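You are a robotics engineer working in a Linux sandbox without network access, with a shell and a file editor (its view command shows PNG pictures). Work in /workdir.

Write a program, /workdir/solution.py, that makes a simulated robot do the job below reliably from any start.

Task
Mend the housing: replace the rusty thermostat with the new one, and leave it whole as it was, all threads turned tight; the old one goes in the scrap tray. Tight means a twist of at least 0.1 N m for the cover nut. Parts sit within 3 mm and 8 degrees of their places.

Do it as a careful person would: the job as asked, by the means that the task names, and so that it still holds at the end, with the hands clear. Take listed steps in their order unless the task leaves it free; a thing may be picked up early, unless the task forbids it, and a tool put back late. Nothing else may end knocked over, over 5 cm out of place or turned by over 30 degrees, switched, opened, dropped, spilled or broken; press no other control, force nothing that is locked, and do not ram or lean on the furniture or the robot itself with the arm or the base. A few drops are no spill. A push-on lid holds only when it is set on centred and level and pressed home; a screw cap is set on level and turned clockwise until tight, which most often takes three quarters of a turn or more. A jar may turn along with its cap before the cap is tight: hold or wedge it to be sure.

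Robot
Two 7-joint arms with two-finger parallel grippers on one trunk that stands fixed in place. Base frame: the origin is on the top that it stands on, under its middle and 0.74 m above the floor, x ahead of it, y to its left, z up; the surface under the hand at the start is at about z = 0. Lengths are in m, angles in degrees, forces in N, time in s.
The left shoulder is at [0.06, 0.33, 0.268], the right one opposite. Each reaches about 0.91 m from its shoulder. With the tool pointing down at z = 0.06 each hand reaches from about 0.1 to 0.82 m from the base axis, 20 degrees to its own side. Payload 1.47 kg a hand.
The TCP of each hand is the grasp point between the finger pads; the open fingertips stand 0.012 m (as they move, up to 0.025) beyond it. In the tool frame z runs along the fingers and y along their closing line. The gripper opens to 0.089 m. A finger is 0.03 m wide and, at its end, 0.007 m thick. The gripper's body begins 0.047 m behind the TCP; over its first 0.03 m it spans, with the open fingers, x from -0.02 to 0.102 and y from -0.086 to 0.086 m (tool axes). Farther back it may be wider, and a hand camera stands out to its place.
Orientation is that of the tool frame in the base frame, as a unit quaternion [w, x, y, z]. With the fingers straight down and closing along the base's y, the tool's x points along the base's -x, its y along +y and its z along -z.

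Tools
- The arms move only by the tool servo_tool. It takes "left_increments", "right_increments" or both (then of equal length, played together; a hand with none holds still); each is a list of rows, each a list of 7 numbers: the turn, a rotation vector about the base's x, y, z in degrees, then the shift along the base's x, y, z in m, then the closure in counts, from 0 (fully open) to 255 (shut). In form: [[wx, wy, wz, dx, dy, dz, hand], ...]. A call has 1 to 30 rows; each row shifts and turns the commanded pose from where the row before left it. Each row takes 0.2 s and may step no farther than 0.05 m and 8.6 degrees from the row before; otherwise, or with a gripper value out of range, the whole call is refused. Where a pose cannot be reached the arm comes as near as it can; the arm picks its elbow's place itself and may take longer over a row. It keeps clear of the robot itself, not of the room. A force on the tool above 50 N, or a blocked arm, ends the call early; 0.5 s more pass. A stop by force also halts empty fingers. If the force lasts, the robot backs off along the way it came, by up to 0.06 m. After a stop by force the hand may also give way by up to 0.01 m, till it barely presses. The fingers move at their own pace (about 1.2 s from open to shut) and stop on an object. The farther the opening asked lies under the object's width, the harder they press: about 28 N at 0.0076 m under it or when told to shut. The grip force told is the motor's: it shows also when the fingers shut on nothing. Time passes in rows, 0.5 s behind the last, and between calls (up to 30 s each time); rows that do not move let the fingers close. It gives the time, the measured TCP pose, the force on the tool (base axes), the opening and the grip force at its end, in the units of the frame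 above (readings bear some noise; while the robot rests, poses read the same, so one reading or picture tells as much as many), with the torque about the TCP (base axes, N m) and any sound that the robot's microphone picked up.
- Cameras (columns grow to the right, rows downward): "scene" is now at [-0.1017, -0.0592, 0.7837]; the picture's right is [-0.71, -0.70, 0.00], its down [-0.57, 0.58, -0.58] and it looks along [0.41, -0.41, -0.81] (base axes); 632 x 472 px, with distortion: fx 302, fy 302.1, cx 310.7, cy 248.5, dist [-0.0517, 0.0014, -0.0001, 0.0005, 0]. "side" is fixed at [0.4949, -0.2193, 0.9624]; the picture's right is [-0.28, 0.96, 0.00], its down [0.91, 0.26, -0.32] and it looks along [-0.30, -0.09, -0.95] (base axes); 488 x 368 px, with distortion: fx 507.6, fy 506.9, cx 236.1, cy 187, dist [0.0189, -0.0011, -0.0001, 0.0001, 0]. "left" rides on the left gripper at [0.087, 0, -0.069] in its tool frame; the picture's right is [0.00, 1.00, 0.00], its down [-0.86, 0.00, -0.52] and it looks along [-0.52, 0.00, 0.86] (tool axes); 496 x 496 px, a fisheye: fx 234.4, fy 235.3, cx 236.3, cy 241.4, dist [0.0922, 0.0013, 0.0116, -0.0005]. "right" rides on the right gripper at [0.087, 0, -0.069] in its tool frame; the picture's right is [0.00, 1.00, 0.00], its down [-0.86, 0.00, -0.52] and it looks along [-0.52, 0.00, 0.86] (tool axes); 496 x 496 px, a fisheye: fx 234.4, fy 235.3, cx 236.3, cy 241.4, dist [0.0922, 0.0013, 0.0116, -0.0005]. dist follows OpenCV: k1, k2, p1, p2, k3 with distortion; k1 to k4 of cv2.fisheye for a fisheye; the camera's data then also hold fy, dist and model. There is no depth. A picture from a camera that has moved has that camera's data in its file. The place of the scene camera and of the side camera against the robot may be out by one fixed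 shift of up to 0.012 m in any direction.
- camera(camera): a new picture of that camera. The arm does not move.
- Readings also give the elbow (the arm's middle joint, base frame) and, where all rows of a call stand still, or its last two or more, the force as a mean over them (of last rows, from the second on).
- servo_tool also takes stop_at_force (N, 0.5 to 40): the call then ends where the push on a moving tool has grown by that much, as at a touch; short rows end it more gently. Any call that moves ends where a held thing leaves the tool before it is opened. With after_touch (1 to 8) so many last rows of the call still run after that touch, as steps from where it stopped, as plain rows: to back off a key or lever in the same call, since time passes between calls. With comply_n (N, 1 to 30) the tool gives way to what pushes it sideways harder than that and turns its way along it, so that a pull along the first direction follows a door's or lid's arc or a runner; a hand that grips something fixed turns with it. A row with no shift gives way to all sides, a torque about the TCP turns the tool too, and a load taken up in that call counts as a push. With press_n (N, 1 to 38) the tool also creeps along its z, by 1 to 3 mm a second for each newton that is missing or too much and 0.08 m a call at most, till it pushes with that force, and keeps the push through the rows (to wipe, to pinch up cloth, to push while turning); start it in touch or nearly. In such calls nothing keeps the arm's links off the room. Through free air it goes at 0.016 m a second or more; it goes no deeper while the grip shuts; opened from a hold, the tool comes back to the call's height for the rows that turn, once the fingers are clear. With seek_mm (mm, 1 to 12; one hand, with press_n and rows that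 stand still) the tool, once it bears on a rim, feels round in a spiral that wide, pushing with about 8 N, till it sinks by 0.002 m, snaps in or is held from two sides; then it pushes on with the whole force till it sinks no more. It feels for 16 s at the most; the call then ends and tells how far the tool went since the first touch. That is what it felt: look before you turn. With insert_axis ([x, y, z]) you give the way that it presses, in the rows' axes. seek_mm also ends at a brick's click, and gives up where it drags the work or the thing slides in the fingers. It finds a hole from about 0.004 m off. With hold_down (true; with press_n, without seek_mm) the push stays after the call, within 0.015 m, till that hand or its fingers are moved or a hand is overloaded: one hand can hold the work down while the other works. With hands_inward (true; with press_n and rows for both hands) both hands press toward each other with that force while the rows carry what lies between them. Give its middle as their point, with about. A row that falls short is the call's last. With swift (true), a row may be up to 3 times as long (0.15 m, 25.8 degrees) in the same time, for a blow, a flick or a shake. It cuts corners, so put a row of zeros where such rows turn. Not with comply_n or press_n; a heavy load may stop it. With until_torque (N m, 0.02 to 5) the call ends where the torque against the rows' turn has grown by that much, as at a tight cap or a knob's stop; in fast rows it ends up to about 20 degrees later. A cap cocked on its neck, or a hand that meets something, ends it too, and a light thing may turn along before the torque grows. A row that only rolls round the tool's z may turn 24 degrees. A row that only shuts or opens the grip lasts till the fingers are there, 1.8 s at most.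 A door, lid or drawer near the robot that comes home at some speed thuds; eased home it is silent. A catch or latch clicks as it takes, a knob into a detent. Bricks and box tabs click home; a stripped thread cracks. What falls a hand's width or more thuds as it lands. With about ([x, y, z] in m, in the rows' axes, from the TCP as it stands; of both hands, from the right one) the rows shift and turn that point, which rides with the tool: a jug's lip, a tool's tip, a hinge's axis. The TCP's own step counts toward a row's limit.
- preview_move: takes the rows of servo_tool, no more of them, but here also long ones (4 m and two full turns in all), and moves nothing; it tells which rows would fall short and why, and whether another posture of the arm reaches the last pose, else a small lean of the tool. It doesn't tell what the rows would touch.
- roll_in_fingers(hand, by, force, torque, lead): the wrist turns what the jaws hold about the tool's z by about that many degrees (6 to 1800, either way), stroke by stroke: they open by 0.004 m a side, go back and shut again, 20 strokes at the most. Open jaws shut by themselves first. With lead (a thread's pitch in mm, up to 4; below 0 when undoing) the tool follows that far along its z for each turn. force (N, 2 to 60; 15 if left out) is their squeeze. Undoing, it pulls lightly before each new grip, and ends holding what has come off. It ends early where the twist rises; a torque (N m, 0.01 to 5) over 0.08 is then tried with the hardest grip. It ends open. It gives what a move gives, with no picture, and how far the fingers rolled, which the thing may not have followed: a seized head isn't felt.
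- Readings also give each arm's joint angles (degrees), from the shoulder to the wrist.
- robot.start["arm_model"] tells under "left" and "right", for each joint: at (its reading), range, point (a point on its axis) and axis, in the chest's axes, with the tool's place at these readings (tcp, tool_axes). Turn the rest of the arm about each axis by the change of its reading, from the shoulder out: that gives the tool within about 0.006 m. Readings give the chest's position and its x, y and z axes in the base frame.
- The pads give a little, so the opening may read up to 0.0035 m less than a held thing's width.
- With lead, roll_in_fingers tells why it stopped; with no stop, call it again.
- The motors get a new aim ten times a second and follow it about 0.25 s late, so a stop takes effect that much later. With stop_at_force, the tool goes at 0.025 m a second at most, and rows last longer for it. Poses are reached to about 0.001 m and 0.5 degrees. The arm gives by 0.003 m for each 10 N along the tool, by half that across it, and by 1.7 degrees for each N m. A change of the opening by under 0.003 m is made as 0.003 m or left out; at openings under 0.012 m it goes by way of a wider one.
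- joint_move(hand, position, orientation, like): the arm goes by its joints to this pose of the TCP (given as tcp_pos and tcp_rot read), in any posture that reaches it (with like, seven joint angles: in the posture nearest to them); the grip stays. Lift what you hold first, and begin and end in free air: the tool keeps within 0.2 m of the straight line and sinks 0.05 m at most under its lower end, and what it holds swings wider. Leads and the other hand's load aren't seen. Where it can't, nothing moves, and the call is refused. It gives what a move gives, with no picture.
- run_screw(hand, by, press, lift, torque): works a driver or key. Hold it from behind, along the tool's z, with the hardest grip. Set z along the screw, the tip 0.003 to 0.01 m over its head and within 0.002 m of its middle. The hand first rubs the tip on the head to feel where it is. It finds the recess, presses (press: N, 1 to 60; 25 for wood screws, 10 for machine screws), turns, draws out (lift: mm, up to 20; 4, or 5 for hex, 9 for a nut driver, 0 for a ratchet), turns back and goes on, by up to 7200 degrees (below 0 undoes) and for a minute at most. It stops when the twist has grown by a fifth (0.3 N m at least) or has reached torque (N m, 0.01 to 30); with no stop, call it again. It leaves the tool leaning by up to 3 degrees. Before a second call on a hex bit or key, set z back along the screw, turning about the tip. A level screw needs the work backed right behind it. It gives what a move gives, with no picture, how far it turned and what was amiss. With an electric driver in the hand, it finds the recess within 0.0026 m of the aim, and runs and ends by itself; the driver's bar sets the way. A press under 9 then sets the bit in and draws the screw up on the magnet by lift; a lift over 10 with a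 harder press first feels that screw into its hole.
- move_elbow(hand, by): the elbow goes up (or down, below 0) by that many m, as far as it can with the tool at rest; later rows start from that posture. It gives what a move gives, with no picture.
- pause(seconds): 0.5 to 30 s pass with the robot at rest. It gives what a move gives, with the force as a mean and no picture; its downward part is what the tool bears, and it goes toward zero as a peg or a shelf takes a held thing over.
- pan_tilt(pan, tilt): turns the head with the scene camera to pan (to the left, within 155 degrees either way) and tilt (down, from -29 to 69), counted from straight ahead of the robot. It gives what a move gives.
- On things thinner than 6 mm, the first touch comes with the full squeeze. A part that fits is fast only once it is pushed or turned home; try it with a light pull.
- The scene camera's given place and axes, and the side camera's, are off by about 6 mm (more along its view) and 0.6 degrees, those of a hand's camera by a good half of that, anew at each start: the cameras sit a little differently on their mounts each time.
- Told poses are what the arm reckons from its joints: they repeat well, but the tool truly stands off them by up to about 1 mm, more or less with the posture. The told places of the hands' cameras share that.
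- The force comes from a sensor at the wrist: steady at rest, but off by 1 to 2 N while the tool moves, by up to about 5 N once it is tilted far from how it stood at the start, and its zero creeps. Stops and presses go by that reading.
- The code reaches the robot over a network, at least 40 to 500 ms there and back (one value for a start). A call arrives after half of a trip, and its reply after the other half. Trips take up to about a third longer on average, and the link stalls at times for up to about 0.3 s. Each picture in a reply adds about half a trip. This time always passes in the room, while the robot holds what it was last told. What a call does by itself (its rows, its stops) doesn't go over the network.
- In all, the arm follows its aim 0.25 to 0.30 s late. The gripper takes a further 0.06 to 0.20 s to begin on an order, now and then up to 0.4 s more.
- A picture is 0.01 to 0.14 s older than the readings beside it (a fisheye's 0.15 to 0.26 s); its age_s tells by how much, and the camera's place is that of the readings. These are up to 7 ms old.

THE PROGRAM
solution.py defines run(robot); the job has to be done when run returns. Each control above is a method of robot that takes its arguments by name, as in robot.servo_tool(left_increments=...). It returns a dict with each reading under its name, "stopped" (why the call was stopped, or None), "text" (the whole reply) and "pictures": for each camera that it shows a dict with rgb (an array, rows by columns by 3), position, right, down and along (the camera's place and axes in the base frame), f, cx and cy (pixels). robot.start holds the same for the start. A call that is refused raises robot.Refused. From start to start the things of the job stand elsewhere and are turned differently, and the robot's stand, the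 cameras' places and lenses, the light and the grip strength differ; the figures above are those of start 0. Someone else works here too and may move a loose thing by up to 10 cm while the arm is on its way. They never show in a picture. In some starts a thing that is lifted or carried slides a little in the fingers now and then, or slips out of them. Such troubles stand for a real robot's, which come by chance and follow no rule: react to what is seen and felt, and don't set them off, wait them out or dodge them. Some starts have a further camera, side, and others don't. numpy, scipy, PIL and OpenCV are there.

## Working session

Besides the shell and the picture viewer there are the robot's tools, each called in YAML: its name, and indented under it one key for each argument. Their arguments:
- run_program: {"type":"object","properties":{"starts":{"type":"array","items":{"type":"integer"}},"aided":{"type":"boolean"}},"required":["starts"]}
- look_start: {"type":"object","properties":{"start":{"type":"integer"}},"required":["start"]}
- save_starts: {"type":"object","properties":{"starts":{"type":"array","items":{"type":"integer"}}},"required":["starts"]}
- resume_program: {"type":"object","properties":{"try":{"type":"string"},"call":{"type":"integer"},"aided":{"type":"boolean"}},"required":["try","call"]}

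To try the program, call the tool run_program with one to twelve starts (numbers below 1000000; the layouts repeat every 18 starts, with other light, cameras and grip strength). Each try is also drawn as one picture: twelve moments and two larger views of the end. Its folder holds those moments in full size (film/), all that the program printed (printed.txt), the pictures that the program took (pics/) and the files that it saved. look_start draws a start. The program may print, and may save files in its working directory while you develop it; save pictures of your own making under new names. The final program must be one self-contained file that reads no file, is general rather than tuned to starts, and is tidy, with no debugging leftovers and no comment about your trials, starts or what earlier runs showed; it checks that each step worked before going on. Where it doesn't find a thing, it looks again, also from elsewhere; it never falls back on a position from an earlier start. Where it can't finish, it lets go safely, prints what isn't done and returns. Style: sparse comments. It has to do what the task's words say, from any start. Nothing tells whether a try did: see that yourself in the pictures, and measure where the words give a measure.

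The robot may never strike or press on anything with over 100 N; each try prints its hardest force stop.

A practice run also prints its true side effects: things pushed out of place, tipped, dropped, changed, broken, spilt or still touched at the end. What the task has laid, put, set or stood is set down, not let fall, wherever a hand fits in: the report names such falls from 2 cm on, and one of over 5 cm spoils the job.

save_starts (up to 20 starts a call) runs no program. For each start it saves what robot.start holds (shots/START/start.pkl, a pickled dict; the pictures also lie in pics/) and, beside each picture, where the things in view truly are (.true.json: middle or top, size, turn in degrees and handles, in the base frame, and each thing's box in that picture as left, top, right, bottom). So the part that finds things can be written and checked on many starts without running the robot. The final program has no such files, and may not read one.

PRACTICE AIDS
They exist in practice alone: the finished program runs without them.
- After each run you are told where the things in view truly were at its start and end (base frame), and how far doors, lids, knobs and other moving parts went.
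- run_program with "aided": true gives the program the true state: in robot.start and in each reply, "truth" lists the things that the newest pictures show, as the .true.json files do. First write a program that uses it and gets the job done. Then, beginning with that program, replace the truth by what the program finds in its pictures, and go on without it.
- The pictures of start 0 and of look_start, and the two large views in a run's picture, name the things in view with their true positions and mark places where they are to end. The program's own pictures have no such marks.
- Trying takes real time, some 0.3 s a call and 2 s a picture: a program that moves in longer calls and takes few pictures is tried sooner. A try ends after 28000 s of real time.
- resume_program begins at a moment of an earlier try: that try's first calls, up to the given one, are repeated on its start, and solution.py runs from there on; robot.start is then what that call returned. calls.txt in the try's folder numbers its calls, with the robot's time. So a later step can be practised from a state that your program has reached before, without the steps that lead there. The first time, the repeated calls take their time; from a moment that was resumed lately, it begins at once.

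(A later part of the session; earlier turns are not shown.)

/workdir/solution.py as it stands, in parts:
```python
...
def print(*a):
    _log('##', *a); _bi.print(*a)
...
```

run_program:
  starts: [2,3,4,5,6,7,8,9,10,11,12,14]
  aided: true

```text
start 2: the program ran to its end; ended at 872 s after 542 calls; force stops 0; side effects: none; picture: runs/018_start2/film.png
truly, at the start (base frame, m): new thermostat middle [0.304, 0.069, 0.032], turned 136.0 degrees; outlet cover middle [0.26, -0.02, 0.093], turned -90.0 degrees; cover nut middle [0.26, 0.028, 0.099], turned -90.0 degrees; cover nut middle [0.26, -0.068, 0.099], turned -90.0 degrees; rusty thermostat middle [0.26, -0.02, 0.057], turned -90.0 degrees; stat scrap top [0.193, -0.219, 0.004], turned -63.0 degrees; thermostat housing leaflet middle [0.52, -0.107, 0.133], turned -70.0 degrees; scrap tray middle [0.193, -0.219, 0.018], turned -63.0 degrees; flange nut middle [0.257, 0.401, 0.007], turned -90.0 degrees; flange nut middle [0.207, 0.401, 0.007], turned -90.0 degrees
truly, at the end (base frame, m): new thermostat middle [0.261, -0.02, 0.057], turned 91.0 degrees; outlet cover middle [0.26, -0.019, 0.093], turned -90.0 degrees; cover nut middle [0.26, 0.028, 0.099], turned -60.0 degrees; cover nut middle [0.26, -0.068, 0.099], turned 84.0 degrees; rusty thermostat middle [0.194, -0.218, 0.028], turned -63.0 degrees; stat scrap top [0.193, -0.219, 0.004], turned -63.0 degrees; blue banded camshaft middle [0.319, 0.52, 0.033], turned -90.0 degrees; red banded camshaft middle [0.383, 0.52, 0.033], turned -90.0 degrees; bearing bridge middle [0.257, 0.563, 0.009], turned 0.0 degrees; bearing bridge middle [0.207, 0.563, 0.009], turned 0.0 degrees; flange nut middle [0.257, 0.447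, 0.007], turned -90.0 degrees; flange nut middle [0.207, 0.447, 0.007], turned -90.0 degrees; flange nut middle [0.257, 0.401, 0.007], turned -90.0 degrees; flange nut middle [0.207, 0.401, 0.007], turned -90.0 degrees
done

start 3: the program ran to its end; ended at 540 s after 341 calls; force stops 0; side effects: none; picture: runs/018_start3/film.png
truly, at the start (base frame, m): new thermostat middle [0.16, -0.114, 0.024], turned -55.0 degrees; outlet cover middle [0.26, -0.02, 0.093], turned -90.0 degrees; cover nut middle [0.26, 0.028, 0.099], turned -90.0 degrees; cover nut middle [0.26, -0.068, 0.099], turned -90.0 degrees; rusty thermostat middle [0.26, -0.02, 0.057], turned -90.0 degrees; stat scrap top [0.316, -0.254, 0.004], turned -83.0 degrees; thermostat housing leaflet middle [0.55, 0.035, 0.133], turned -79.0 degrees; scrap tray middle [0.316, -0.254, 0.018], turned -83.0 degrees
truly, at the end (base frame, m): new thermostat middle [0.14, -0.035, 0.023], turned -29.0 degrees; outlet cover middle [0.469, -0.27, 0.031], turned -120.0 degrees; cover nut middle [0.38, -0.031, 0.007], turned -60.0 degrees; cover nut middle [0.38, -0.09, 0.007], turned -1.0 degrees; rusty thermostat middle [0.317, -0.254, 0.028], turned -82.0 degrees; stat scrap top [0.316, -0.254, 0.004], turned -83.0 degrees; blue banded camshaft middle [0.319, 0.52, 0.033], turned -90.0 degrees; red banded camshaft middle [0.383, 0.52, 0.033], turned -90.0 degrees; bearing bridge middle [0.257, 0.563, 0.009], turned 0.0 degrees; flange nut middle [0.257, 0.447, 0.007], turned -90.0 degrees; flange nut middle [0.257, 0.401, 0.007], turned -90.0 degrees
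Stopped: no hand can take the new thermostat there

start 4: the program ran to its end; ended at 926 s after 553 calls; force stops 0; side effects: none; picture: runs/018_start4/film.png
truly, at the start (base frame, m): new thermostat middle [0.356, -0.112, 0.024], turned 65.0 degrees; outlet cover middle [0.26, -0.02, 0.093], turned -90.0 degrees; cover nut middle [0.26, 0.028, 0.099], turned -90.0 degrees; cover nut middle [0.26, -0.068, 0.099], turned -90.0 degrees; rusty thermostat middle [0.26, -0.02, 0.057], turned -90.0 degrees; stat scrap top [0.131, -0.089, 0.004], turned -97.0 degrees; thermostat housing leaflet middle [0.563, 0.074, 0.133], turned -86.0 degrees; scrap tray middle [0.131, -0.089, 0.018], turned -97.0 degrees
truly, at the end (base frame, m): new thermostat middle [0.26, -0.02, 0.057], turned 90.0 degrees; outlet cover middle [0.26, -0.019, 0.093], turned -90.0 degrees; cover nut middle [0.26, 0.028, 0.099], turned 80.0 degrees; cover nut middle [0.26, -0.068, 0.099], turned 81.0 degrees; rusty thermostat middle [0.131, -0.087, 0.028], turned -37.0 degrees; stat scrap top [0.131, -0.089, 0.004], turned -97.0 degrees; blue banded camshaft middle [0.319, 0.52, 0.033], turned -90.0 degrees; red banded camshaft middle [0.383, 0.52, 0.033], turned -90.0 degrees; bearing bridge middle [0.257, 0.563, 0.009], turned 0.0 degrees; bearing bridge middle [0.207, 0.563, 0.009], turned 0.0 degrees; flange nut middle [0.257, 0.447, 0.007], turned -90.0 degrees; flange nut middle [0.207, 0.447, 0.007], turned -90.0 degrees; flange nut middle [0.257, 0.401, 0.007], turned -90.0 degrees; flange nut middle [0.207, 0.401, 0.007], turned -90.0 degrees
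done

start 5: the program ran to its end; ended at 880 s after 550 calls; force stops 0; side effects: none; picture: runs/018_start5/film.png
truly, at the start (base frame, m): new thermostat middle [0.368, 0.217, 0.024], turned -55.0 degrees; outlet cover middle [0.26, -0.02, 0.093], turned -90.0 degrees; cover nut middle [0.26, 0.028, 0.099], turned -90.0 degrees; cover nut middle [0.26, -0.068, 0.099], turned -90.0 degrees; rusty thermostat middle [0.26, -0.02, 0.057], turned -90.0 degrees; stat scrap top [0.221, -0.253, 0.004], turned -88.0 degrees; thermostat housing leaflet middle [0.552, -0.132, 0.133], turned -87.0 degrees; scrap tray middle [0.221, -0.253, 0.018], turned -88.0 degrees
truly, at the end (base frame, m): new thermostat middle [0.261, -0.02, 0.057], turned -90.0 degrees; outlet cover middle [0.26, -0.02, 0.093], turned -90.0 degrees; cover nut middle [0.26, 0.028, 0.099], turned -135.0 degrees; cover nut middle [0.26, -0.068, 0.099], turned 86.0 degrees; rusty thermostat middle [0.221, -0.251, 0.028], turned -58.0 degrees; stat scrap top [0.221, -0.253, 0.004], turned -88.0 degrees; blue banded camshaft middle [0.319, 0.52, 0.033], turned -90.0 degrees; red banded camshaft middle [0.383, 0.52, 0.033], turned -90.0 degrees; bearing bridge middle [0.257, 0.563, 0.009], turned 0.0 degrees; bearing bridge middle [0.207, 0.563, 0.009], turned 0.0 degrees; flange nut middle [0.257, 0.447, 0.007], turned -90.0 degrees; flange nut middle [0.207, 0.447, 0.007], turned -90.0 degrees; flange nut middle [0.257, 0.401, 0.007], turned -90.0 degrees; flange nut middle [0.207, 0.401, 0.007], turned -90.0 degrees
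done

start 6: the program ran to its end; ended at 897 s after 574 calls; force stops 0; side effects: none; picture: runs/018_start6/film.png
truly, at the start (base frame, m): new thermostat middle [0.187, 0.172, 0.025], turned 99.0 degrees; outlet cover middle [0.26, -0.02, 0.093], turned -90.0 degrees; cover nut middle [0.26, 0.028, 0.099], turned -90.0 degrees; cover nut middle [0.26, -0.068, 0.099], turned -90.0 degrees; stat scrap top [0.128, -0.111, 0.004], turned -64.0 degrees; thermostat housing leaflet middle [0.495, -0.036, 0.133], turned -95.0 degrees; flange nut middle [0.257, 0.401, 0.007], turned -90.0 degrees; scrap tray middle [0.128, -0.111, 0.018], turned -64.0 degrees; flange nut middle [0.207, 0.401, 0.007], turned -90.0 degrees
truly, at the end (base frame, m): new thermostat middle [0.26, -0.02, 0.057], turned 89.0 degrees; outlet cover middle [0.26, -0.02, 0.093], turned -90.0 degrees; cover nut middle [0.26, 0.028, 0.099], turned 86.0 degrees; cover nut middle [0.26, -0.068, 0.099], turned 83.0 degrees; rusty thermostat middle [0.13, -0.112, 0.028], turned -34.0 degrees; stat scrap top [0.128, -0.111, 0.004], turned -64.0 degrees; blue banded camshaft middle [0.319, 0.52, 0.033], turned -90.0 degrees; red banded camshaft middle [0.383, 0.52, 0.033], turned -90.0 degrees; bearing bridge middle [0.257, 0.563, 0.009], turned 0.0 degrees; bearing bridge middle [0.207, 0.563, 0.009], turned 0.0 degrees; flange nut middle [0.257, 0.447, 0.007], turned -90.0 degrees; flange nut middle [0.207, 0.447, 0.007], turned -90.0 degrees; flange nut middle [0.257, 0.401, 0.007], turned -90.0 degrees; flange nut middle [0.207, 0.401, 0.007], turned -90.0 degrees
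done

start 7: the program ran to its end; ended at 1001 s after 520 calls; force stops 0; side effects: none; picture: runs/018_start7/film.png
truly, at the start (base frame, m): new thermostat middle [0.341, 0.035, 0.024], turned -23.0 degrees; outlet cover middle [0.26, -0.02, 0.093], turned -90.0 degrees; cover nut middle [0.26, 0.028, 0.099], turned -90.0 degrees; cover nut middle [0.26, -0.068, 0.099], turned -90.0 degrees; rusty thermostat middle [0.26, -0.02, 0.057], turned -90.0 degrees; stat scrap top [0.124, -0.16, 0.004], turned -85.0 degrees; thermostat housing leaflet middle [0.509, 0.075, 0.133], turned -95.0 degrees; scrap tray middle [0.124, -0.16, 0.018], turned -85.0 degrees
truly, at the end (base frame, m): new thermostat middle [0.261, -0.02, 0.057], turned -90.0 degrees; outlet cover middle [0.261, -0.02, 0.093], turned -90.0 degrees; cover nut middle [0.26, 0.028, 0.099], turned 81.0 degrees; cover nut middle [0.26, -0.068, 0.099], turned 24.0 degrees; rusty thermostat middle [0.125, -0.161, 0.028], turned -25.0 degrees; stat scrap top [0.124, -0.16, 0.004], turned -85.0 degrees; blue banded camshaft middle [0.319, 0.52, 0.033], turned -90.0 degrees; red banded camshaft middle [0.383, 0.52, 0.033], turned -90.0 degrees; bearing bridge middle [0.257, 0.563, 0.009], turned 0.0 degrees; bearing bridge middle [0.207, 0.563, 0.009], turned 0.0 degrees; flange nut middle [0.257, 0.447, 0.007], turned -90.0 degrees; flange nut middle [0.207, 0.447, 0.007], turned -90.0 degrees; flange nut middle [0.257, 0.401, 0.007], turned -90.0 degrees; flange nut middle [0.207, 0.401, 0.007], turned -90.0 degrees
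done

start 8: the program ran to its end; ended at 682 s after 451 calls; force stops 0; side effects: none; picture: runs/018_start8/film.png
truly, at the start (base frame, m): new thermostat middle [0.174, 0.139, 0.024], turned -71.0 degrees; outlet cover middle [0.26, -0.02, 0.093], turned -90.0 degrees; cover nut middle [0.26, 0.028, 0.099], turned -90.0 degrees; cover nut middle [0.26, -0.068, 0.099], turned -90.0 degrees; stat scrap top [0.151, -0.185, 0.004], turned -116.0 degrees; thermostat housing leaflet middle [0.546, -0.128, 0.133], turned -91.0 degrees; scrap tray middle [0.151, -0.185, 0.018], turned -116.0 degrees
truly, at the end (base frame, m): new thermostat middle [0.26, -0.019, 0.057], turned -89.0 degrees; outlet cover middle [0.356, -0.022, 0.035], turned -86.0 degrees; cover nut middle [0.405, -0.075, 0.007], turned -76.0 degrees; cover nut middle [0.35, -0.15, 0.007], turned 0.0 degrees; rusty thermostat middle [0.151, -0.185, 0.028], turned -26.0 degrees; stat scrap top [0.151, -0.185, 0.004], turned -116.0 degrees; blue banded camshaft middle [0.319, 0.52, 0.033], turned -90.0 degrees; red banded camshaft middle [0.383, 0.52, 0.033], turned -90.0 degrees; bearing bridge middle [0.257, 0.563, 0.009], turned 0.0 degrees; bearing bridge middle [0.207, 0.563, 0.009], turned 0.0 degrees; flange nut middle [0.257, 0.447, 0.007], turned -90.0 degrees; flange nut middle [0.207, 0.447, 0.007], turned -90.0 degrees; flange nut middle [0.257, 0.401, 0.007], turned -90.0 degrees; flange nut middle [0.207, 0.401, 0.007], turned -90.0 degrees
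Stopped: no hand can take the cover there

start 9: the program ran to its end; ended at 906 s after 532 calls; force stops 0; side effects: none; picture: runs/018_start9/film.png
truly, at the start (base frame, m): new thermostat middle [0.14, 0.054, 0.025], turned 125.0 degrees; outlet cover middle [0.21, -0.07, 0.093], turned -90.0 degrees; cover nut middle [0.21, -0.022, 0.099], turned -90.0 degrees; cover nut middle [0.21, -0.118, 0.099], turned -90.0 degrees; rusty thermostat middle [0.21, -0.07, 0.057], turned -90.0 degrees; stat scrap top [0.071, -0.155, 0.004], turned -92.0 degrees; thermostat housing leaflet middle [0.44, 0.036, 0.133], turned -83.0 degrees
truly, at the end (base frame, m): new thermostat middle [0.211, -0.07, 0.057], turned 89.0 degrees; outlet cover middle [0.211, -0.07, 0.093], turned -90.0 degrees; cover nut middle [0.21, -0.022, 0.099], turned 81.0 degrees; cover nut middle [0.21, -0.118, 0.099], turned 82.0 degrees; rusty thermostat middle [0.071, -0.155, 0.028], turned -31.0 degrees; stat scrap top [0.071, -0.155, 0.004], turned -92.0 degrees; blue banded camshaft middle [0.269, 0.47, 0.033], turned -90.0 degrees; red banded camshaft middle [0.333, 0.47, 0.033], turned -90.0 degrees; bearing bridge middle [0.207, 0.513, 0.009], turned 0.0 degrees; bearing bridge middle [0.157, 0.513, 0.009], turned 0.0 degrees; flange nut middle [0.207, 0.397, 0.007], turned -90.0 degrees; flange nut middle [0.207, 0.351, 0.007], turned -90.0 degrees
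done

start 10: the program ran to its end; ended at 957 s after 526 calls; force stops 0; side effects: none; picture: runs/018_start10/film.png
truly, at the start (base frame, m): new thermostat middle [0.085, 0.103, 0.024], turned 95.0 degrees; outlet cover middle [0.26, -0.02, 0.093], turned -90.0 degrees; cover nut middle [0.26, 0.028, 0.099], turned -90.0 degrees; cover nut middle [0.26, -0.068, 0.099], turned -90.0 degrees; stat scrap top [0.154, -0.164, 0.004], turned -60.0 degrees; thermostat housing leaflet middle [0.448, -0.044, 0.133], turned -101.0 degrees; scrap tray middle [0.154, -0.164, 0.018], turned -60.0 degrees; flange nut middle [0.257, 0.401, 0.007], turned -90.0 degrees; flange nut middle [0.207, 0.401, 0.007], turned -90.0 degrees
truly, at the end (base frame, m): new thermostat middle [0.26, -0.019, 0.057], turned 90.0 degrees; outlet cover middle [0.259, -0.02, 0.093], turned -90.0 degrees; cover nut middle [0.26, 0.028, 0.099], turned 82.0 degrees; cover nut middle [0.26, -0.068, 0.099], turned 83.0 degrees; rusty thermostat middle [0.154, -0.165, 0.028], turned -29.0 degrees; stat scrap top [0.154, -0.164, 0.004], turned -60.0 degrees; blue banded camshaft middle [0.319, 0.52, 0.033], turned -90.0 degrees; red banded camshaft middle [0.383, 0.52, 0.033], turned -90.0 degrees; bearing bridge middle [0.257, 0.563, 0.009], turned 0.0 degrees; bearing bridge middle [0.207, 0.563, 0.009], turned 0.0 degrees; flange nut middle [0.257, 0.447, 0.007], turned -90.0 degrees; flange nut middle [0.207, 0.447, 0.007], turned -90.0 degrees; flange nut middle [0.257, 0.401, 0.007], turned -90.0 degrees; flange nut middle [0.207, 0.401, 0.007], turned -90.0 degrees
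done

start 11: the program ran to its end; ended at 890 s after 560 calls; force stops 0; side effects: none; picture: runs/018_start11/film.png
truly, at the start (base frame, m): new thermostat middle [0.106, -0.067, 0.024], turned -155.0 degrees; outlet cover middle [0.26, -0.02, 0.093], turned -90.0 degrees; cover nut middle [0.26, 0.028, 0.099], turned -90.0 degrees; cover nut middle [0.26, -0.068, 0.099], turned -90.0 degrees; rusty thermostat middle [0.26, -0.02, 0.057], turned -90.0 degrees; stat scrap top [0.227, -0.217, 0.004], turned -91.0 degrees; thermostat housing leaflet middle [0.491, 0.009, 0.133], turned -101.0 degrees; scrap tray middle [0.227, -0.217, 0.018], turned -91.0 degrees
truly, at the end (base frame, m): new thermostat middle [0.26, -0.02, 0.057], turned -91.0 degrees; outlet cover middle [0.26, -0.02, 0.093], turned -90.0 degrees; cover nut middle [0.26, 0.028, 0.099], turned 78.0 degrees; cover nut middle [0.26, -0.068, 0.099], turned 25.0 degrees; rusty thermostat middle [0.229, -0.217, 0.028], turned -61.0 degrees; stat scrap top [0.227, -0.217, 0.004], turned -91.0 degrees; blue banded camshaft middle [0.319, 0.52, 0.033], turned -90.0 degrees; red banded camshaft middle [0.383, 0.52, 0.033], turned -90.0 degrees; bearing bridge middle [0.257, 0.563, 0.009], turned 0.0 degrees; bearing bridge middle [0.207, 0.563, 0.009], turned 0.0 degrees; flange nut middle [0.257, 0.447, 0.007], turned -90.0 degrees; flange nut middle [0.207, 0.447, 0.007], turned -90.0 degrees; flange nut middle [0.257, 0.401, 0.007], turned -90.0 degrees; flange nut middle [0.207, 0.401, 0.007], turned -90.0 degrees
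done

start 12: the program ran to its end; ended at 852 s after 541 calls; force stops 0; side effects: none; picture: runs/018_start12/film.png
truly, at the start (base frame, m): new thermostat middle [0.181, 0.153, 0.025], turned 17.0 degrees; outlet cover middle [0.26, -0.02, 0.093], turned -90.0 degrees; cover nut middle [0.26, 0.028, 0.099], turned -90.0 degrees; cover nut middle [0.26, -0.068, 0.099], turned -90.0 degrees; rusty thermostat middle [0.26, -0.02, 0.057], turned -90.0 degrees; stat scrap top [0.238, -0.226, 0.004], turned -105.0 degrees; thermostat housing leaflet middle [0.52, -0.08, 0.133], turned -72.0 degrees; scrap tray middle [0.238, -0.226, 0.018], turned -105.0 degrees
truly, at the end (base frame, m): new thermostat middle [0.26, -0.02, 0.057], turned 89.0 degrees; outlet cover middle [0.261, -0.02, 0.093], turned -90.0 degrees; cover nut middle [0.26, 0.028, 0.099], turned 81.0 degrees; cover nut middle [0.26, -0.068, 0.099], turned 84.0 degrees; rusty thermostat middle [0.24, -0.226, 0.028], turned -75.0 degrees; stat scrap top [0.238, -0.226, 0.004], turned -105.0 degrees; blue banded camshaft middle [0.319, 0.52, 0.033], turned -90.0 degrees; red banded camshaft middle [0.383, 0.52, 0.033], turned -90.0 degrees; bearing bridge middle [0.257, 0.563, 0.009], turned 0.0 degrees; bearing bridge middle [0.207, 0.563, 0.009], turned 0.0 degrees; flange nut middle [0.257, 0.447, 0.007], turned -90.0 degrees; flange nut middle [0.207, 0.447, 0.007], turned -90.0 degrees; flange nut middle [0.257, 0.401, 0.007], turned -90.0 degrees; flange nut middle [0.207, 0.401, 0.007], turned -90.0 degrees
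done

start 14: the program ran to its end; ended at 499 s after 301 calls; force stops 0; side effects: none; picture: runs/018_start14/film.png
truly, at the start (base frame, m): new thermostat middle [0.076, -0.174, 0.024], turned -43.0 degrees; outlet cover middle [0.21, -0.17, 0.093], turned -90.0 degrees; cover nut middle [0.21, -0.122, 0.099], turned -90.0 degrees; cover nut middle [0.21, -0.218, 0.099], turned -90.0 degrees; rusty thermostat middle [0.21, -0.17, 0.057], turned -90.0 degrees; stat scrap top [0.207, -0.366, 0.004], turned -121.0 degrees; thermostat housing leaflet middle [0.521, -0.216, 0.133], turned -87.0 degrees; scrap tray middle [0.207, -0.366, 0.018], turned -121.0 degrees
truly, at the end (base frame, m): new thermostat middle [0.076, -0.174, 0.024], turned -43.0 degrees; outlet cover middle [0.35, 0.15, 0.031], turned -90.0 degrees; cover nut middle [0.32, 0.06, 0.007], turned 60.0 degrees; cover nut middle [0.32, -0.15, 0.007], turned -1.0 degrees; rusty thermostat middle [0.208, -0.368, 0.028], turned -90.0 degrees; stat scrap top [0.207, -0.366, 0.004], turned -121.0 degrees; blue banded camshaft middle [0.269, 0.37, 0.033], turned -90.0 degrees; red banded camshaft middle [0.333, 0.37, 0.033], turned -90.0 degrees; bearing bridge middle [0.207, 0.413, 0.009], turned 0.0 degrees; bearing bridge middle [0.157, 0.413, 0.009], turned 0.0 degrees; scrap tray middle [0.207, -0.366, 0.018], turned -121.0 degrees
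Stopped: the rusty thermostat is nowhere to be seen
```

```bash
cd /workdir; cp solution.py tmp/sol_018.py; for s in 2 3 4 5 6 7 8 9 10 11 12 14; do echo "== $s $(grep ^REAL runs/018_start$s/log.txt) short:$(grep -c 'fall short' runs/018_start$s/log.txt)"; grep '^>> STEP\|^>> TROUBLE' runs/018_start$s/log.txt | grep -B1 TROUBLE | grep -v '^--' | cut -c1-200; grep '>> tight' runs/018_start$s/log.txt | python3 -c "
import sys,re
for l in sys.stdin: print('   ',[round(float(x),2) for x in re.findall(r'-?[\d.]+(?:e-\d+)?',l)[:-1]])"; done; cat runs/018_start3/printed.txt
```

```text
== 2 REAL 1057 CPU 22 short:0
>> STEP put a nut on and tighten it
>> TROUBLE the fingers did not get hold of the nut
    [0.04, 0.03, 0.1, 0.1, 0.05, 0.21]
    [-0.05, 0.1, 0.08, 0.16, 0.12, 0.18]
== 3 REAL 599 CPU 19 short:0
>> STEP seat the new thermostat
>> TROUBLE the new thermostat is not where it was
>> TROUBLE no hand can take the new thermostat there
>> TROUBLE no hand can take the new thermostat there
== 4 REAL 1066 CPU 22 short:0
>> STEP seat the new thermostat
>> TROUBLE the fingers met something at the new thermostat
    [0.03, 0.01, 0.08, 0.15, 0.15, 0.1, 0.19]
    [0.06, 0.05, 0.08, 0.11, 0.08, 0.16, 0.17, 0.21]
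== 5 REAL 1012 CPU 21 short:0
>> STEP seat the new thermostat
>> TROUBLE the fingers met something at the new thermostat
    [0.05, 0.08, 0.1, 0.19]
    [0.02, 0.01, 0.04, 0.12, 0.11, 0.18]
== 6 REAL 1066 CPU 23 short:8
>> STEP take the cover off
>> TROUBLE the cover did not go into its place
>> STEP scrap the rusty thermostat
>> TROUBLE the fingers met something at the rusty thermostat
    [-0.01, 0.01, 0.11, 0.1, 0.12, 0.07, 0.24]
    [-0.01, 0.0, 0.11, 0.12, 0.08, 0.13, 0.2]
== 7 REAL 1115 CPU 20 short:0
    [-0.08, 0.15, 0.09, 0.1, 0.1, 0.14, 0.13, 0.17]
    [-0.07, 0.02, 0.07, 0.08, 0.14, 0.17, 0.16, 0.16]
== 8 REAL 729 CPU 27 short:6
>> STEP seat the new thermostat
>> TROUBLE the fingers met something at the new thermostat
>> STEP put the cover on
>> TROUBLE stopped in row 10 (right hand): the held thing left the tool; the commanded pose is now the measured one
>> TROUBLE no hand can take the cover there
>> TROUBLE no hand can take the cover there
== 9 REAL 1015 CPU 20 short:0
    [-0.06, 0.08, 0.14, 0.09, 0.08, 0.14, 0.18]
    [-0.01, 0.07, 0.09, 0.11, 0.15, 0.15, 0.19]
== 10 REAL 1111 CPU 21 short:0
    [0.01, 0.08, 0.12, 0.12, 0.19]
    [0.06, 0.06, 0.04, 0.1, 0.1, 0.18]
== 11 REAL 1067 CPU 22 short:0
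    [-0.1, -0.01, 0.07, 0.22]
    [-0.01, 0.06, 0.01, 0.1, 0.12, 0.12, 0.15, 0.22]
== 12 REAL 985 CPU 21 short:0
    [-0.05, 0.07, 0.06, 0.11, 0.15, 0.21]
    [-0.04, 0.12, 0.07, 0.14, 0.12, 0.13, 0.21]
== 14 REAL 560 CPU 14 short:14
>> STEP scrap the rusty thermostat
>> TROUBLE the rusty thermostat is not where it was
>> TROUBLE the rusty thermostat is nowhere to be seen
>> TROUBLE the rusty thermostat is nowhere to be seen
Stopped: no hand can take the new thermostat there
```

```bash
cd /workdir && cat > tb.sh <<'E'
#!/bin/bash
# tb.sh run start pattern before after
grep -B${4:-8} -A${5:-0} -m${6:-9} "${3:-TROUBLE}" runs/$(printf %03d $1)_start$2/log.txt | grep -v 'every row is in reach' | sed 's/ j \[[^]]*\]//; s/stopped in row \([0-9]*\) ([a-z]* hand):/STOP\1/; s/the force on the tool changed by as much as was asked.*/force/; s/.stop_at_force.: /sf/; s/{.seconds.: 0.5}//' | cut -c1-${W:-175}
E
chmod +x tb.sh; for s in 2 4 5; do echo == $s; ./tb.sh 18 $s TROUBLE 9 3; done; echo == 6;  ./tb.sh 18 6 TROUBLE 11 3
```

```text
== 2
      T nut (0.26, 0.028, 0.102) 91.0 0
473 servo r n8 g186  t 764.4 [0.2608, 0.0291, 0.1209] yaw 1.0 tilt 0.2 F [0.9, 0.6, 0.3] Tz 0.01 w 0.0245 0.1 
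474 servo r n1 g255  t 765.9 [0.2609, 0.0283, 0.1224] yaw 0.8 tilt 0.3 F [0.4, -3.3, 4.2] Tz 0.03 w 0.013 27.4 
      T nut (0.26, 0.028, 0.101) 91.0 0
475 servo r n8 g255 {'until_torque': 0.08} t 768.1 [0.2602, 0.0281, 0.1218] yaw -179.3 tilt 0.5 F [-3.3, -3.8, 6.6] Tz 0.03 w 0.013 27.2 
      T nut (0.26, 0.028, 0.101) -89.0 0
476 servo r n1 g186  t 769.7 [0.2601, 0.028, 0.1217] yaw -179.3 tilt 0.3 F [0.9, 0.4, -0.2] Tz 0.02 w 0.0245 0.1 
477 servo r n8 g186  t 772.0 [0.2615, 0.0289, 0.1199] yaw 0.7 tilt 0.2 F [0.7, 0.1, 0.1] Tz 0.02 w 0.0245 0.1 
478 servo r n1 g255  t 773.2 [0.2614, 0.0284, 0.12] yaw 0.6 tilt 0.3 F [0.4, -2.7, 1.5] Tz 0.02 w 0.0173 28.4 
>> TROUBLE the fingers did not get hold of the nut
479 pause r   t 774.3 [0.2617, 0.0281, 0.1217] yaw 0.6 tilt 0.3 F [-0.1, -4.6, 4.9] Tz 0.03 w 0.013 27.7 
480 servo r n1 g189  t 776.0 [0.2617, 0.028, 0.1217] yaw 0.6 tilt 0.2 F [0.6, 0.5, 0.1] Tz 0.02 w 0.023 0.1 
481 servo r n10 g189 {sf10} t 778.6 [0.261, 0.0288, 0.17] yaw 0.6 tilt 0.3 F [0.7, 0.4, 0.4] Tz 0.02 w 0.023 0.1 
== 4
264 servo r n11 g189  t 461.9 [0.3551, -0.1119, 0.1063] yaw 155.2 tilt 1.5 F [0.0, -0.3, 0.4] Tz 0.0 w 0.0226 0.1 
265 pause r   t 463.1 [0.3551, -0.1119, 0.1067] yaw 155.3 tilt 1.4 F [0.0, -0.4, 0.4] Tz 0.0 w 0.0226 0.1 
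266 camera right
>> locate new thermostat [ 356.13 -112.27   24.  ] yaw 154.742 tilt 0.0 moved [0.78 0.37 0.89] alike 0.693 col [0.93]
267 servo r n1 g189  t 464.8 [0.3559, -0.1113, 0.0876] yaw 154.8 tilt 0.1 F [0.4, -0.5, 0.3] Tz -0.01 w 0.0226 0.1 
268 servo r n2 g189  t 465.9 [0.3563, -0.1118, 0.0873] yaw 154.8 tilt 0.0 F [0.3, -0.4, 0.4] Tz 0.0 w 0.0226 0.0 
269 servo r n2 g189  t 467.1 [0.3556, -0.1115, 0.0875] yaw 154.8 tilt 0.0 F [0.1, -0.2, 0.2] Tz 0.0 w 0.0226 0.1 
270 servo r n2 g189  t 468.2 [0.3556, -0.1122, 0.0877] yaw 154.8 tilt 0.0 F [0.2, -0.4, 0.4] Tz -0.01 w 0.0226 0.0 
271 servo r n11 g189 {sf5} t 471.4 [0.3571, -0.1122, 0.0581] yaw 154.8 tilt 0.0 F [0.2, -0.4, 1.1] Tz 0.0 w 0.0229 1.0 STOP11 force
>> TROUBLE the fingers met something at the new thermostat
272 pause r   t 472.6 [0.3558, -0.1119, 0.0582] yaw 154.8 tilt 0.0 F [0.3, -0.3, 0.8] Tz 0.0 w 0.0226 0.3 
273 servo r n1 g189  t 473.5 [0.3558, -0.1119, 0.0582] yaw 154.8 tilt 0.0 F [0.3, -0.4, 0.8] Tz 0.0 w 0.0226 0.1 
274 servo r n10 g189 {sf10} t 476.3 [0.3559, -0.1124, 0.108] yaw 154.8 tilt 0.0 F [0.3, -0.4, 0.1] Tz -0.01 w 0.0226 0.0 
== 5
275 camera left
277 servo l n11 g189  t 454.7 [0.3691, 0.2179, 0.1079] yaw -148.5 tilt 0.5 F [0.0, 0.1, 0.2] Tz -0.01 w 0.0232 0.1 
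278 pause l   t 455.8 [0.3692, 0.2178, 0.1083] yaw -148.4 tilt 0.4 F [0.0, 0.2, 0.3] Tz -0.01 w 0.0232 0.1 
279 camera left
>> locate new thermostat [368.51 217.09  24.  ] yaw -144.358 tilt 0.0 moved [-0.97 -1.26 -1.06] alike 0.809 col [0.83]
280 servo l n1 g189  t 457.1 [0.3693, 0.2172, 0.087] yaw -144.4 tilt 0.2 F [0.1, -0.1, 0.5] Tz -0.02 w 0.0232 0.1 
281 servo l n2 g189  t 458.2 [0.3687, 0.2169, 0.0872] yaw -144.5 tilt 0.3 F [-0.1, 0.1, 0.4] Tz -0.01 w 0.0232 0.0 
282 servo l n10 g189 {sf5} t 461.1 [0.3683, 0.2171, 0.0581] yaw -144.5 tilt 0.3 F [0.3, 0.1, 1.3] Tz -0.01 w 0.0232 0.1 STOP10 force
>> TROUBLE the fingers met something at the new thermostat
283 pause l   t 462.3 [0.3683, 0.2171, 0.0581] yaw -144.5 tilt 0.3 F [0.2, 0.0, 1.2] Tz -0.01 w 0.0232 0.3 
284 servo l n1 g188  t 463.1 [0.3683, 0.2171, 0.0581] yaw -144.5 tilt 0.3 F [0.2, 0.0, 1.2] Tz -0.01 w 0.0232 0.5 
285 servo l n10 g188 {sf10} t 465.7 [0.3686, 0.2167, 0.1082] yaw -144.5 tilt 0.3 F [0.0, -0.1, 0.3] Tz -0.02 w 0.0232 0.0 
== 6
>> hold cover 0.685 0.553 [-0.4   0.    0.96] [-0.47 -0.27 -0.24]
>> park 0 366
214 servo r n1 g255  t 369.4 [0.3803, -0.3301, 0.1021] yaw -179.9 tilt 0.6 F [0.0, -0.6, -2.1] Tz -0.01 w 0.032 27.9 
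      T cover (0.379, -0.33, 0.075) -120.0 0
215 servo r n20 g255 {sf5} t 374.1 [0.3803, -0.3294, 0.0638] yaw -179.9 tilt 0.5 F [-0.5, -0.3, -0.6] Tz -0.02 w 0.032 27.3 
      T cover (0.379, -0.329, 0.031) -124.0 0
216 servo r n16 g255 {sf4} t 375.4 [0.3803, -0.3293, 0.0639] yaw -179.9 tilt 0.5 F [-0.2, -0.5, -1.9] Tz -0.01 w 0.032 27.5 STOP3 force
      T cover (0.379, -0.33, 0.031) -124.0 0
>> lower cover [0. 0. 0.] 6.361 [0.02 0.7  6.36]
217 servo r n1 g255  t 376.2 [0.38, -0.3297, 0.0687] yaw -179.9 tilt 0.5 F [-0.2, -0.5, -2.0] Tz -0.01 w 0.032 27.6 
      T cover (0.379, -0.33, 0.036) -124.0 0
>> TROUBLE the cover did not go into its place
218 pause r   t 377.3 [0.3801, -0.3297, 0.0687] yaw -179.9 tilt 0.5 F [-0.2, -0.5, -2.0] Tz -0.01 w 0.032 27.8 
219 servo r n25 g255 {sf8} t 382.9 [0.3806, -0.3299, 0.1188] yaw 180.0 tilt 0.3 F [-0.4, -0.3, -2.1] Tz -0.02 w 0.032 27.6 
      T cover (0.379, -0.33, 0.086) -124.0 0
--
244 move_ r  {'by': 0.2} t 412.0 [0.2607, -0.0197, 0.1395] yaw -72.8 tilt 0.3 F [0.1, -0.8, -0.5] Tz -0.01 w 0.0888 0.0 right hand out of reach, approached as far as the arm c
245 servo r n1 g189  t 413.6 [0.2608, -0.0197, 0.1394] yaw -72.8 tilt 0.3 F [0.1, -0.7, -0.5] Tz -0.01 w 0.0232 0.0 
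247 servo r n16 g189  t 417.6 [0.2606, -0.019, 0.1406] yaw 179.5 tilt 0.2 F [-0.3, -0.8, -0.2] Tz -0.01 w 0.0232 0.1 
248 pause r   t 418.7 [0.2606, -0.019, 0.1405] yaw 179.5 tilt 0.2 F [-0.3, -0.7, -0.4] Tz -0.01 w 0.0232 0.1 
249 camera right
>> locate rusty thermostat [260.58 -19.8   57.  ] yaw -179.621 tilt 0.0 moved [-0.15 -0.24  0.  ] alike 0.567 col [0.88]
250 servo r n1 g189  t 419.9 [0.2601, -0.0193, 0.1207] yaw -179.8 tilt 0.2 F [-0.3, -0.4, -0.7] Tz -0.01 w 0.0232 0.2 
251 servo r n2 g189  t 420.9 [0.2609, -0.0203, 0.1201] yaw -179.9 tilt 0.2 F [0.1, -0.7, -0.6] Tz -0.01 w 0.0232 0.0 
252 servo r n2 g189  t 422.1 [0.2609, -0.0198, 0.1203] yaw -179.4 tilt 0.2 F [-0.2, -0.5, -0.5] Tz -0.01 w 0.0232 0.1 
253 servo r n10 g189 {sf5} t 425.0 [0.2608, -0.0196, 0.0911] yaw -179.4 tilt 0.2 F [0.0, -0.5, 0.2] Tz -0.01 w 0.0232 0.1 STOP10 force
>> TROUBLE the fingers met something at the rusty thermostat
254 pause r   t 426.1 [0.2608, -0.0196, 0.0911] yaw -179.4 tilt 0.2 F [-0.2, -0.4, 0.0] Tz -0.01 w 0.0232 0.1 
255 servo r n1 g188  t 426.9 [0.2608, -0.0196, 0.0911] yaw -179.4 tilt 0.2 F [-0.2, -0.4, 0.1] Tz -0.01 w 0.0232 0.0 
256 servo r n10 g188 {sf10} t 429.6 [0.2609, -0.0197, 0.1414] yaw -179.4 tilt 0.1 F [0.1, -0.7, -0.6] Tz -0.01 w 0.0232 0.0 
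```

```bash
cd /workdir && for s in 3 8 14; do echo == $s; ./tb.sh 18 $s TROUBLE 11 3 2; done
```

```text
== 3
264 servo r n15 g189  t 446.7 [0.1624, -0.1138, 0.1311] yaw -71.9 tilt 0.2 F [0.0, 0.2, 0.2] Tz 0.01 w 0.0223 0.1 
265 pause r   t 447.9 [0.1626, -0.1138, 0.1311] yaw -72.0 tilt 0.2 F [0.3, 0.0, 0.4] Tz 0.01 w 0.0223 0.2 
266 camera right
268 servo r n12 g189  t 451.3 [0.1612, -0.113, 0.1107] yaw -141.9 tilt 4.4 F [-0.4, 0.2, 0.3] Tz 0.02 w 0.0223 0.0 
      T new (0.159, -0.109, 0.024) -55.0 0
269 pause r   t 452.4 [0.1611, -0.113, 0.111] yaw -141.8 tilt 4.3 F [-0.4, 0.3, 0.3] Tz 0.02 w 0.0223 0.0 
      T new (0.14, -0.035, 0.023) -29.0 65
270 camera right
>> locate new thermostat [ 162.34 -113.81   24.5 ] yaw -141.547 tilt 8.731 moved [0. 0. 0.] alike 0.282 col [0.47]
>> TROUBLE the new thermostat is not where it was
271 pause r   t 454.1 [0.1611, -0.113, 0.111] yaw -141.8 tilt 4.4 F [-0.5, 0.3, 0.3] Tz 0.02 w 0.0223 0.1 
272 servo r n1 g189  t 455.0 [0.1611, -0.113, 0.111] yaw -141.8 tilt 4.4 F [-0.5, 0.2, 0.3] Tz 0.02 w 0.0223 0.1 
273 servo r n10 g189 {sf10} t 457.6 [0.1619, -0.1127, 0.1604] yaw -141.9 tilt 4.3 F [-0.1, 0.1, 0.2] Tz 0.01 w 0.0223 0.1 
--
303 pause l   t 500.7 [0.2615, -0.02, 0.1596] yaw 119.7 tilt 0.3 F [0.1, 0.1, 0.2] Tz 0.01 w 0.0887 0.0 
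304 camera left
306 servo l n16 g0  t 505.0 [0.2611, -0.0198, 0.1597] yaw -130.1 tilt 0.1 F [0.0, 0.0, -0.1] Tz 0.01 w 0.0887 0.0 
307 pause l   t 506.1 [0.261, -0.0199, 0.1597] yaw -130.1 tilt 0.1 F [0.1, 0.1, 0.0] Tz 0.01 w 0.0887 0.1 
308 camera left
>> TROUBLE no hand can take the new thermostat there
314 pause l   t 508.3 [0.2611, -0.0199, 0.1597] yaw -130.1 tilt 0.1 F [0.1, 0.2, 0.1] Tz 0.0 w 0.0887 0.0 
315 servo l n1 g0  t 509.1 [0.2611, -0.0199, 0.1597] yaw -130.1 tilt 0.1 F [0.1, 0.1, -0.1] Tz 0.01 w 0.0887 0.1 
316 servo l n10 g0 {sf10} t 511.8 [0.2614, -0.0199, 0.2101] yaw -130.1 tilt 0.1 F [0.1, 0.2, 0.0] Tz 0.01 w 0.0887 0.0 
== 8
257 servo r n11 g189  t 424.0 [0.1724, 0.1396, 0.1304] yaw -95.7 tilt 0.2 F [0.2, 0.0, 0.0] Tz 0.0 w 0.0224 0.0 
258 pause r   t 425.1 [0.1725, 0.1393, 0.1304] yaw -95.7 tilt 0.2 F [0.2, 0.0, 0.1] Tz -0.01 w 0.0224 0.0 
259 camera right
261 servo r n11 g189  t 428.2 [0.173, 0.1387, 0.111] yaw -165.6 tilt 0.7 F [0.4, 0.1, 0.1] Tz 0.0 w 0.0224 0.0 
262 pause r   t 429.3 [0.1731, 0.1386, 0.1107] yaw -165.6 tilt 0.6 F [0.3, 0.1, 0.0] Tz 0.0 w 0.0224 0.1 
263 camera right
>> locate new thermostat [173.46 139.56  24.  ] yaw -160.736 tilt 0.0 moved [ 0.42  0.63 -2.73] alike 0.785 col [0.92]
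264 servo r n1 g189  t 430.8 [0.1734, 0.1396, 0.0878] yaw -160.8 tilt 0.2 F [0.5, -0.4, 0.0] Tz 0.01 w 0.0224 0.0 
265 servo r n11 g189 {sf5} t 433.9 [0.1736, 0.1402, 0.0586] yaw -160.8 tilt 0.2 F [0.1, 0.2, 0.7] Tz -0.01 w 0.0224 0.1 STOP11 force
>> TROUBLE the fingers met something at the new thermostat
266 pause r   t 435.0 [0.1736, 0.1402, 0.0586] yaw -160.8 tilt 0.2 F [0.2, 0.1, 0.5] Tz 0.0 w 0.0224 0.2 
267 servo r n1 g189  t 435.8 [0.1736, 0.1402, 0.0586] yaw -160.8 tilt 0.2 F [0.2, 0.1, 0.4] Tz -0.01 w 0.0224 0.2 
268 servo r n10 g189 {sf10} t 438.4 [0.1739, 0.1401, 0.1086] yaw -160.8 tilt 0.2 F [0.4, 0.1, -0.1] Tz -0.01 w 0.0224 0.0 
--
325 servo r n1 g132  t 507.8 [0.3504, -0.2388, 0.0882] yaw -150.1 tilt 0.1 F [0.3, 0.4, 0.3] Tz -0.01 w 0.0422 0.0 
326 servo r n2 g132  t 508.8 [0.3499, -0.239, 0.0879] yaw -150.6 tilt 0.0 F [-0.2, 0.0, 0.2] Tz 0.0 w 0.0422 0.1 
327 servo r n10 g132 {sf5} t 511.4 [0.3502, -0.2389, 0.0588] yaw -150.6 tilt 0.1 F [0.4, 0.0, 0.1] Tz 0.0 w 0.0422 0.1 
328 servo r n1 g255  t 512.9 [0.3499, -0.2391, 0.0585] yaw -150.6 tilt 0.1 F [0.5, -0.4, 0.1] Tz -0.01 w 0.032 27.6 
329 servo r n17 g255 {sf12} t 516.9 [0.3498, -0.2387, 0.1082] yaw -150.6 tilt 0.1 F [0.1, -0.2, -1.7] Tz -0.01 w 0.032 27.2 
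      T cover (0.349, -0.24, 0.058) -90.0 0
      T cover (0.349, -0.24, 0.057) -90.0 0
331 servo r n10 g255  t 519.9 [0.259, -0.0183, 0.1703] yaw -150.1 tilt 0.1 F [0.3, 0.0, 0.4] Tz 0.0 w 0.0 22.5 STOP10 the held thing left the tool; the commanded pose is now t
      T cover (0.392, -0.033, 0.043) -94.0 103
      T new (0.26, -0.019, 0.057) -89.0 0
>> TROUBLE STOP10 the held thing left the tool; the commanded pose is now the measured one
332 pause r   t 521.0 [0.2591, -0.0184, 0.1702] yaw -150.2 tilt 0.0 F [0.3, 0.0, 0.3] Tz 0.0 w 0.0 22.8 
      T cover (0.356, -0.022, 0.035) -86.0 7
      T nut (0.405, -0.075, 0.007) -76.0 0
== 14
      T old (0.208, -0.367, 0.072) -90.0 0
282 servo r n20 g255 {sf5} t 472.2 [0.2167, -0.3678, 0.0714] yaw 179.4 tilt 24.0 F [0.0, -0.2, -1.6] Tz 0.02 w 0.0119 28.1 
      T old (0.207, -0.368, 0.033) -90.0 0
283 servo r n16 g255 {sf4} t 474.5 [0.2171, -0.3677, 0.0662] yaw 179.4 tilt 24.0 F [-0.3, -0.3, -0.5] Tz 0.03 w 0.0119 27.8 STOP9 force
      T old (0.208, -0.368, 0.028) -90.0 0
>> lower rusty thermostat [0. 0. 0.] 0.4 [ 0.08 -0.14  0.4 ]
284 servo r n1 g189  t 475.6 [0.2171, -0.3677, 0.0661] yaw 179.4 tilt 24.0 F [-0.2, -0.1, -1.1] Tz 0.03 w 0.0224 0.1 
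285 servo r n10 g189 {sf8} t 478.2 [0.2171, -0.3674, 0.1161] yaw 179.5 tilt 23.9 F [-0.3, -0.3, -1.2] Tz 0.02 w 0.0228 0.1 
286 pause r   t 479.3 [0.2171, -0.3674, 0.1159] yaw 179.5 tilt 24.0 F [0.0, -0.3, -1.2] Tz 0.01 w 0.0228 0.0 
287 camera right
>> locate rusty thermostat [ 207.47 -367.45   28.  ] yaw 179.327 tilt 0.0 moved [0. 0. 0.] alike 0.625 col [0.38]
>> TROUBLE the rusty thermostat is not where it was
288 pause r   t 480.8 [0.2171, -0.3674, 0.1159] yaw 179.5 tilt 24.0 F [-0.2, -0.2, -1.2] Tz 0.01 w 0.0228 0.1 
289 servo r n1 g189  t 481.6 [0.2171, -0.3674, 0.1159] yaw 179.5 tilt 24.0 F [-0.2, -0.3, -1.3] Tz 0.01 w 0.0228 0.0 
290 servo r n10 g189 {sf10} t 484.3 [0.2167, -0.3677, 0.1659] yaw 179.5 tilt 23.9 F [0.0, -0.1, -1.2] Tz 0.02 w 0.0228 0.1 
291 servo r n1 g0  t 486.4 [0.2167, -0.3677, 0.1658] yaw 179.1 tilt 24.0 F [-0.3, -0.1, -1.1] Tz 0.02 w 0.0884 0.2 
293 servo r n16 g0  t 490.4 [0.2997, -0.5809, 0.3795] yaw 135.0 tilt 0.3 F [-0.1, 0.3, -0.5] Tz 0.03 w 0.0884 0.0 
294 servo l n1 g0  t 491.2 [0.3005, 0.5797, 0.3793] yaw -135.4 tilt 0.4 F [0.4, 0.5, -0.3] Tz 0.01 w 0.0887 0.0 
>> TROUBLE the rusty thermostat is nowhere to be seen
295 pause l   t 492.4 [0.3005, 0.5797, 0.3793] yaw -135.4 tilt 0.4 F [0.1, 0.4, -0.4] Tz 0.01 w 0.0887 0.0 
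296 servo l n1 g0  t 493.2 [0.3005, 0.5797, 0.3793] yaw -135.4 tilt 0.4 F [0.4, 0.3, -0.3] Tz 0.01 w 0.0887 0.1 
297 servo l n10 g0 {sf10} t 495.8 [0.3002, 0.5795, 0.4302] yaw -135.4 tilt 0.4 F [0.2, 0.4, -0.1] Tz 0.01 w 0.0887 0.0 
```

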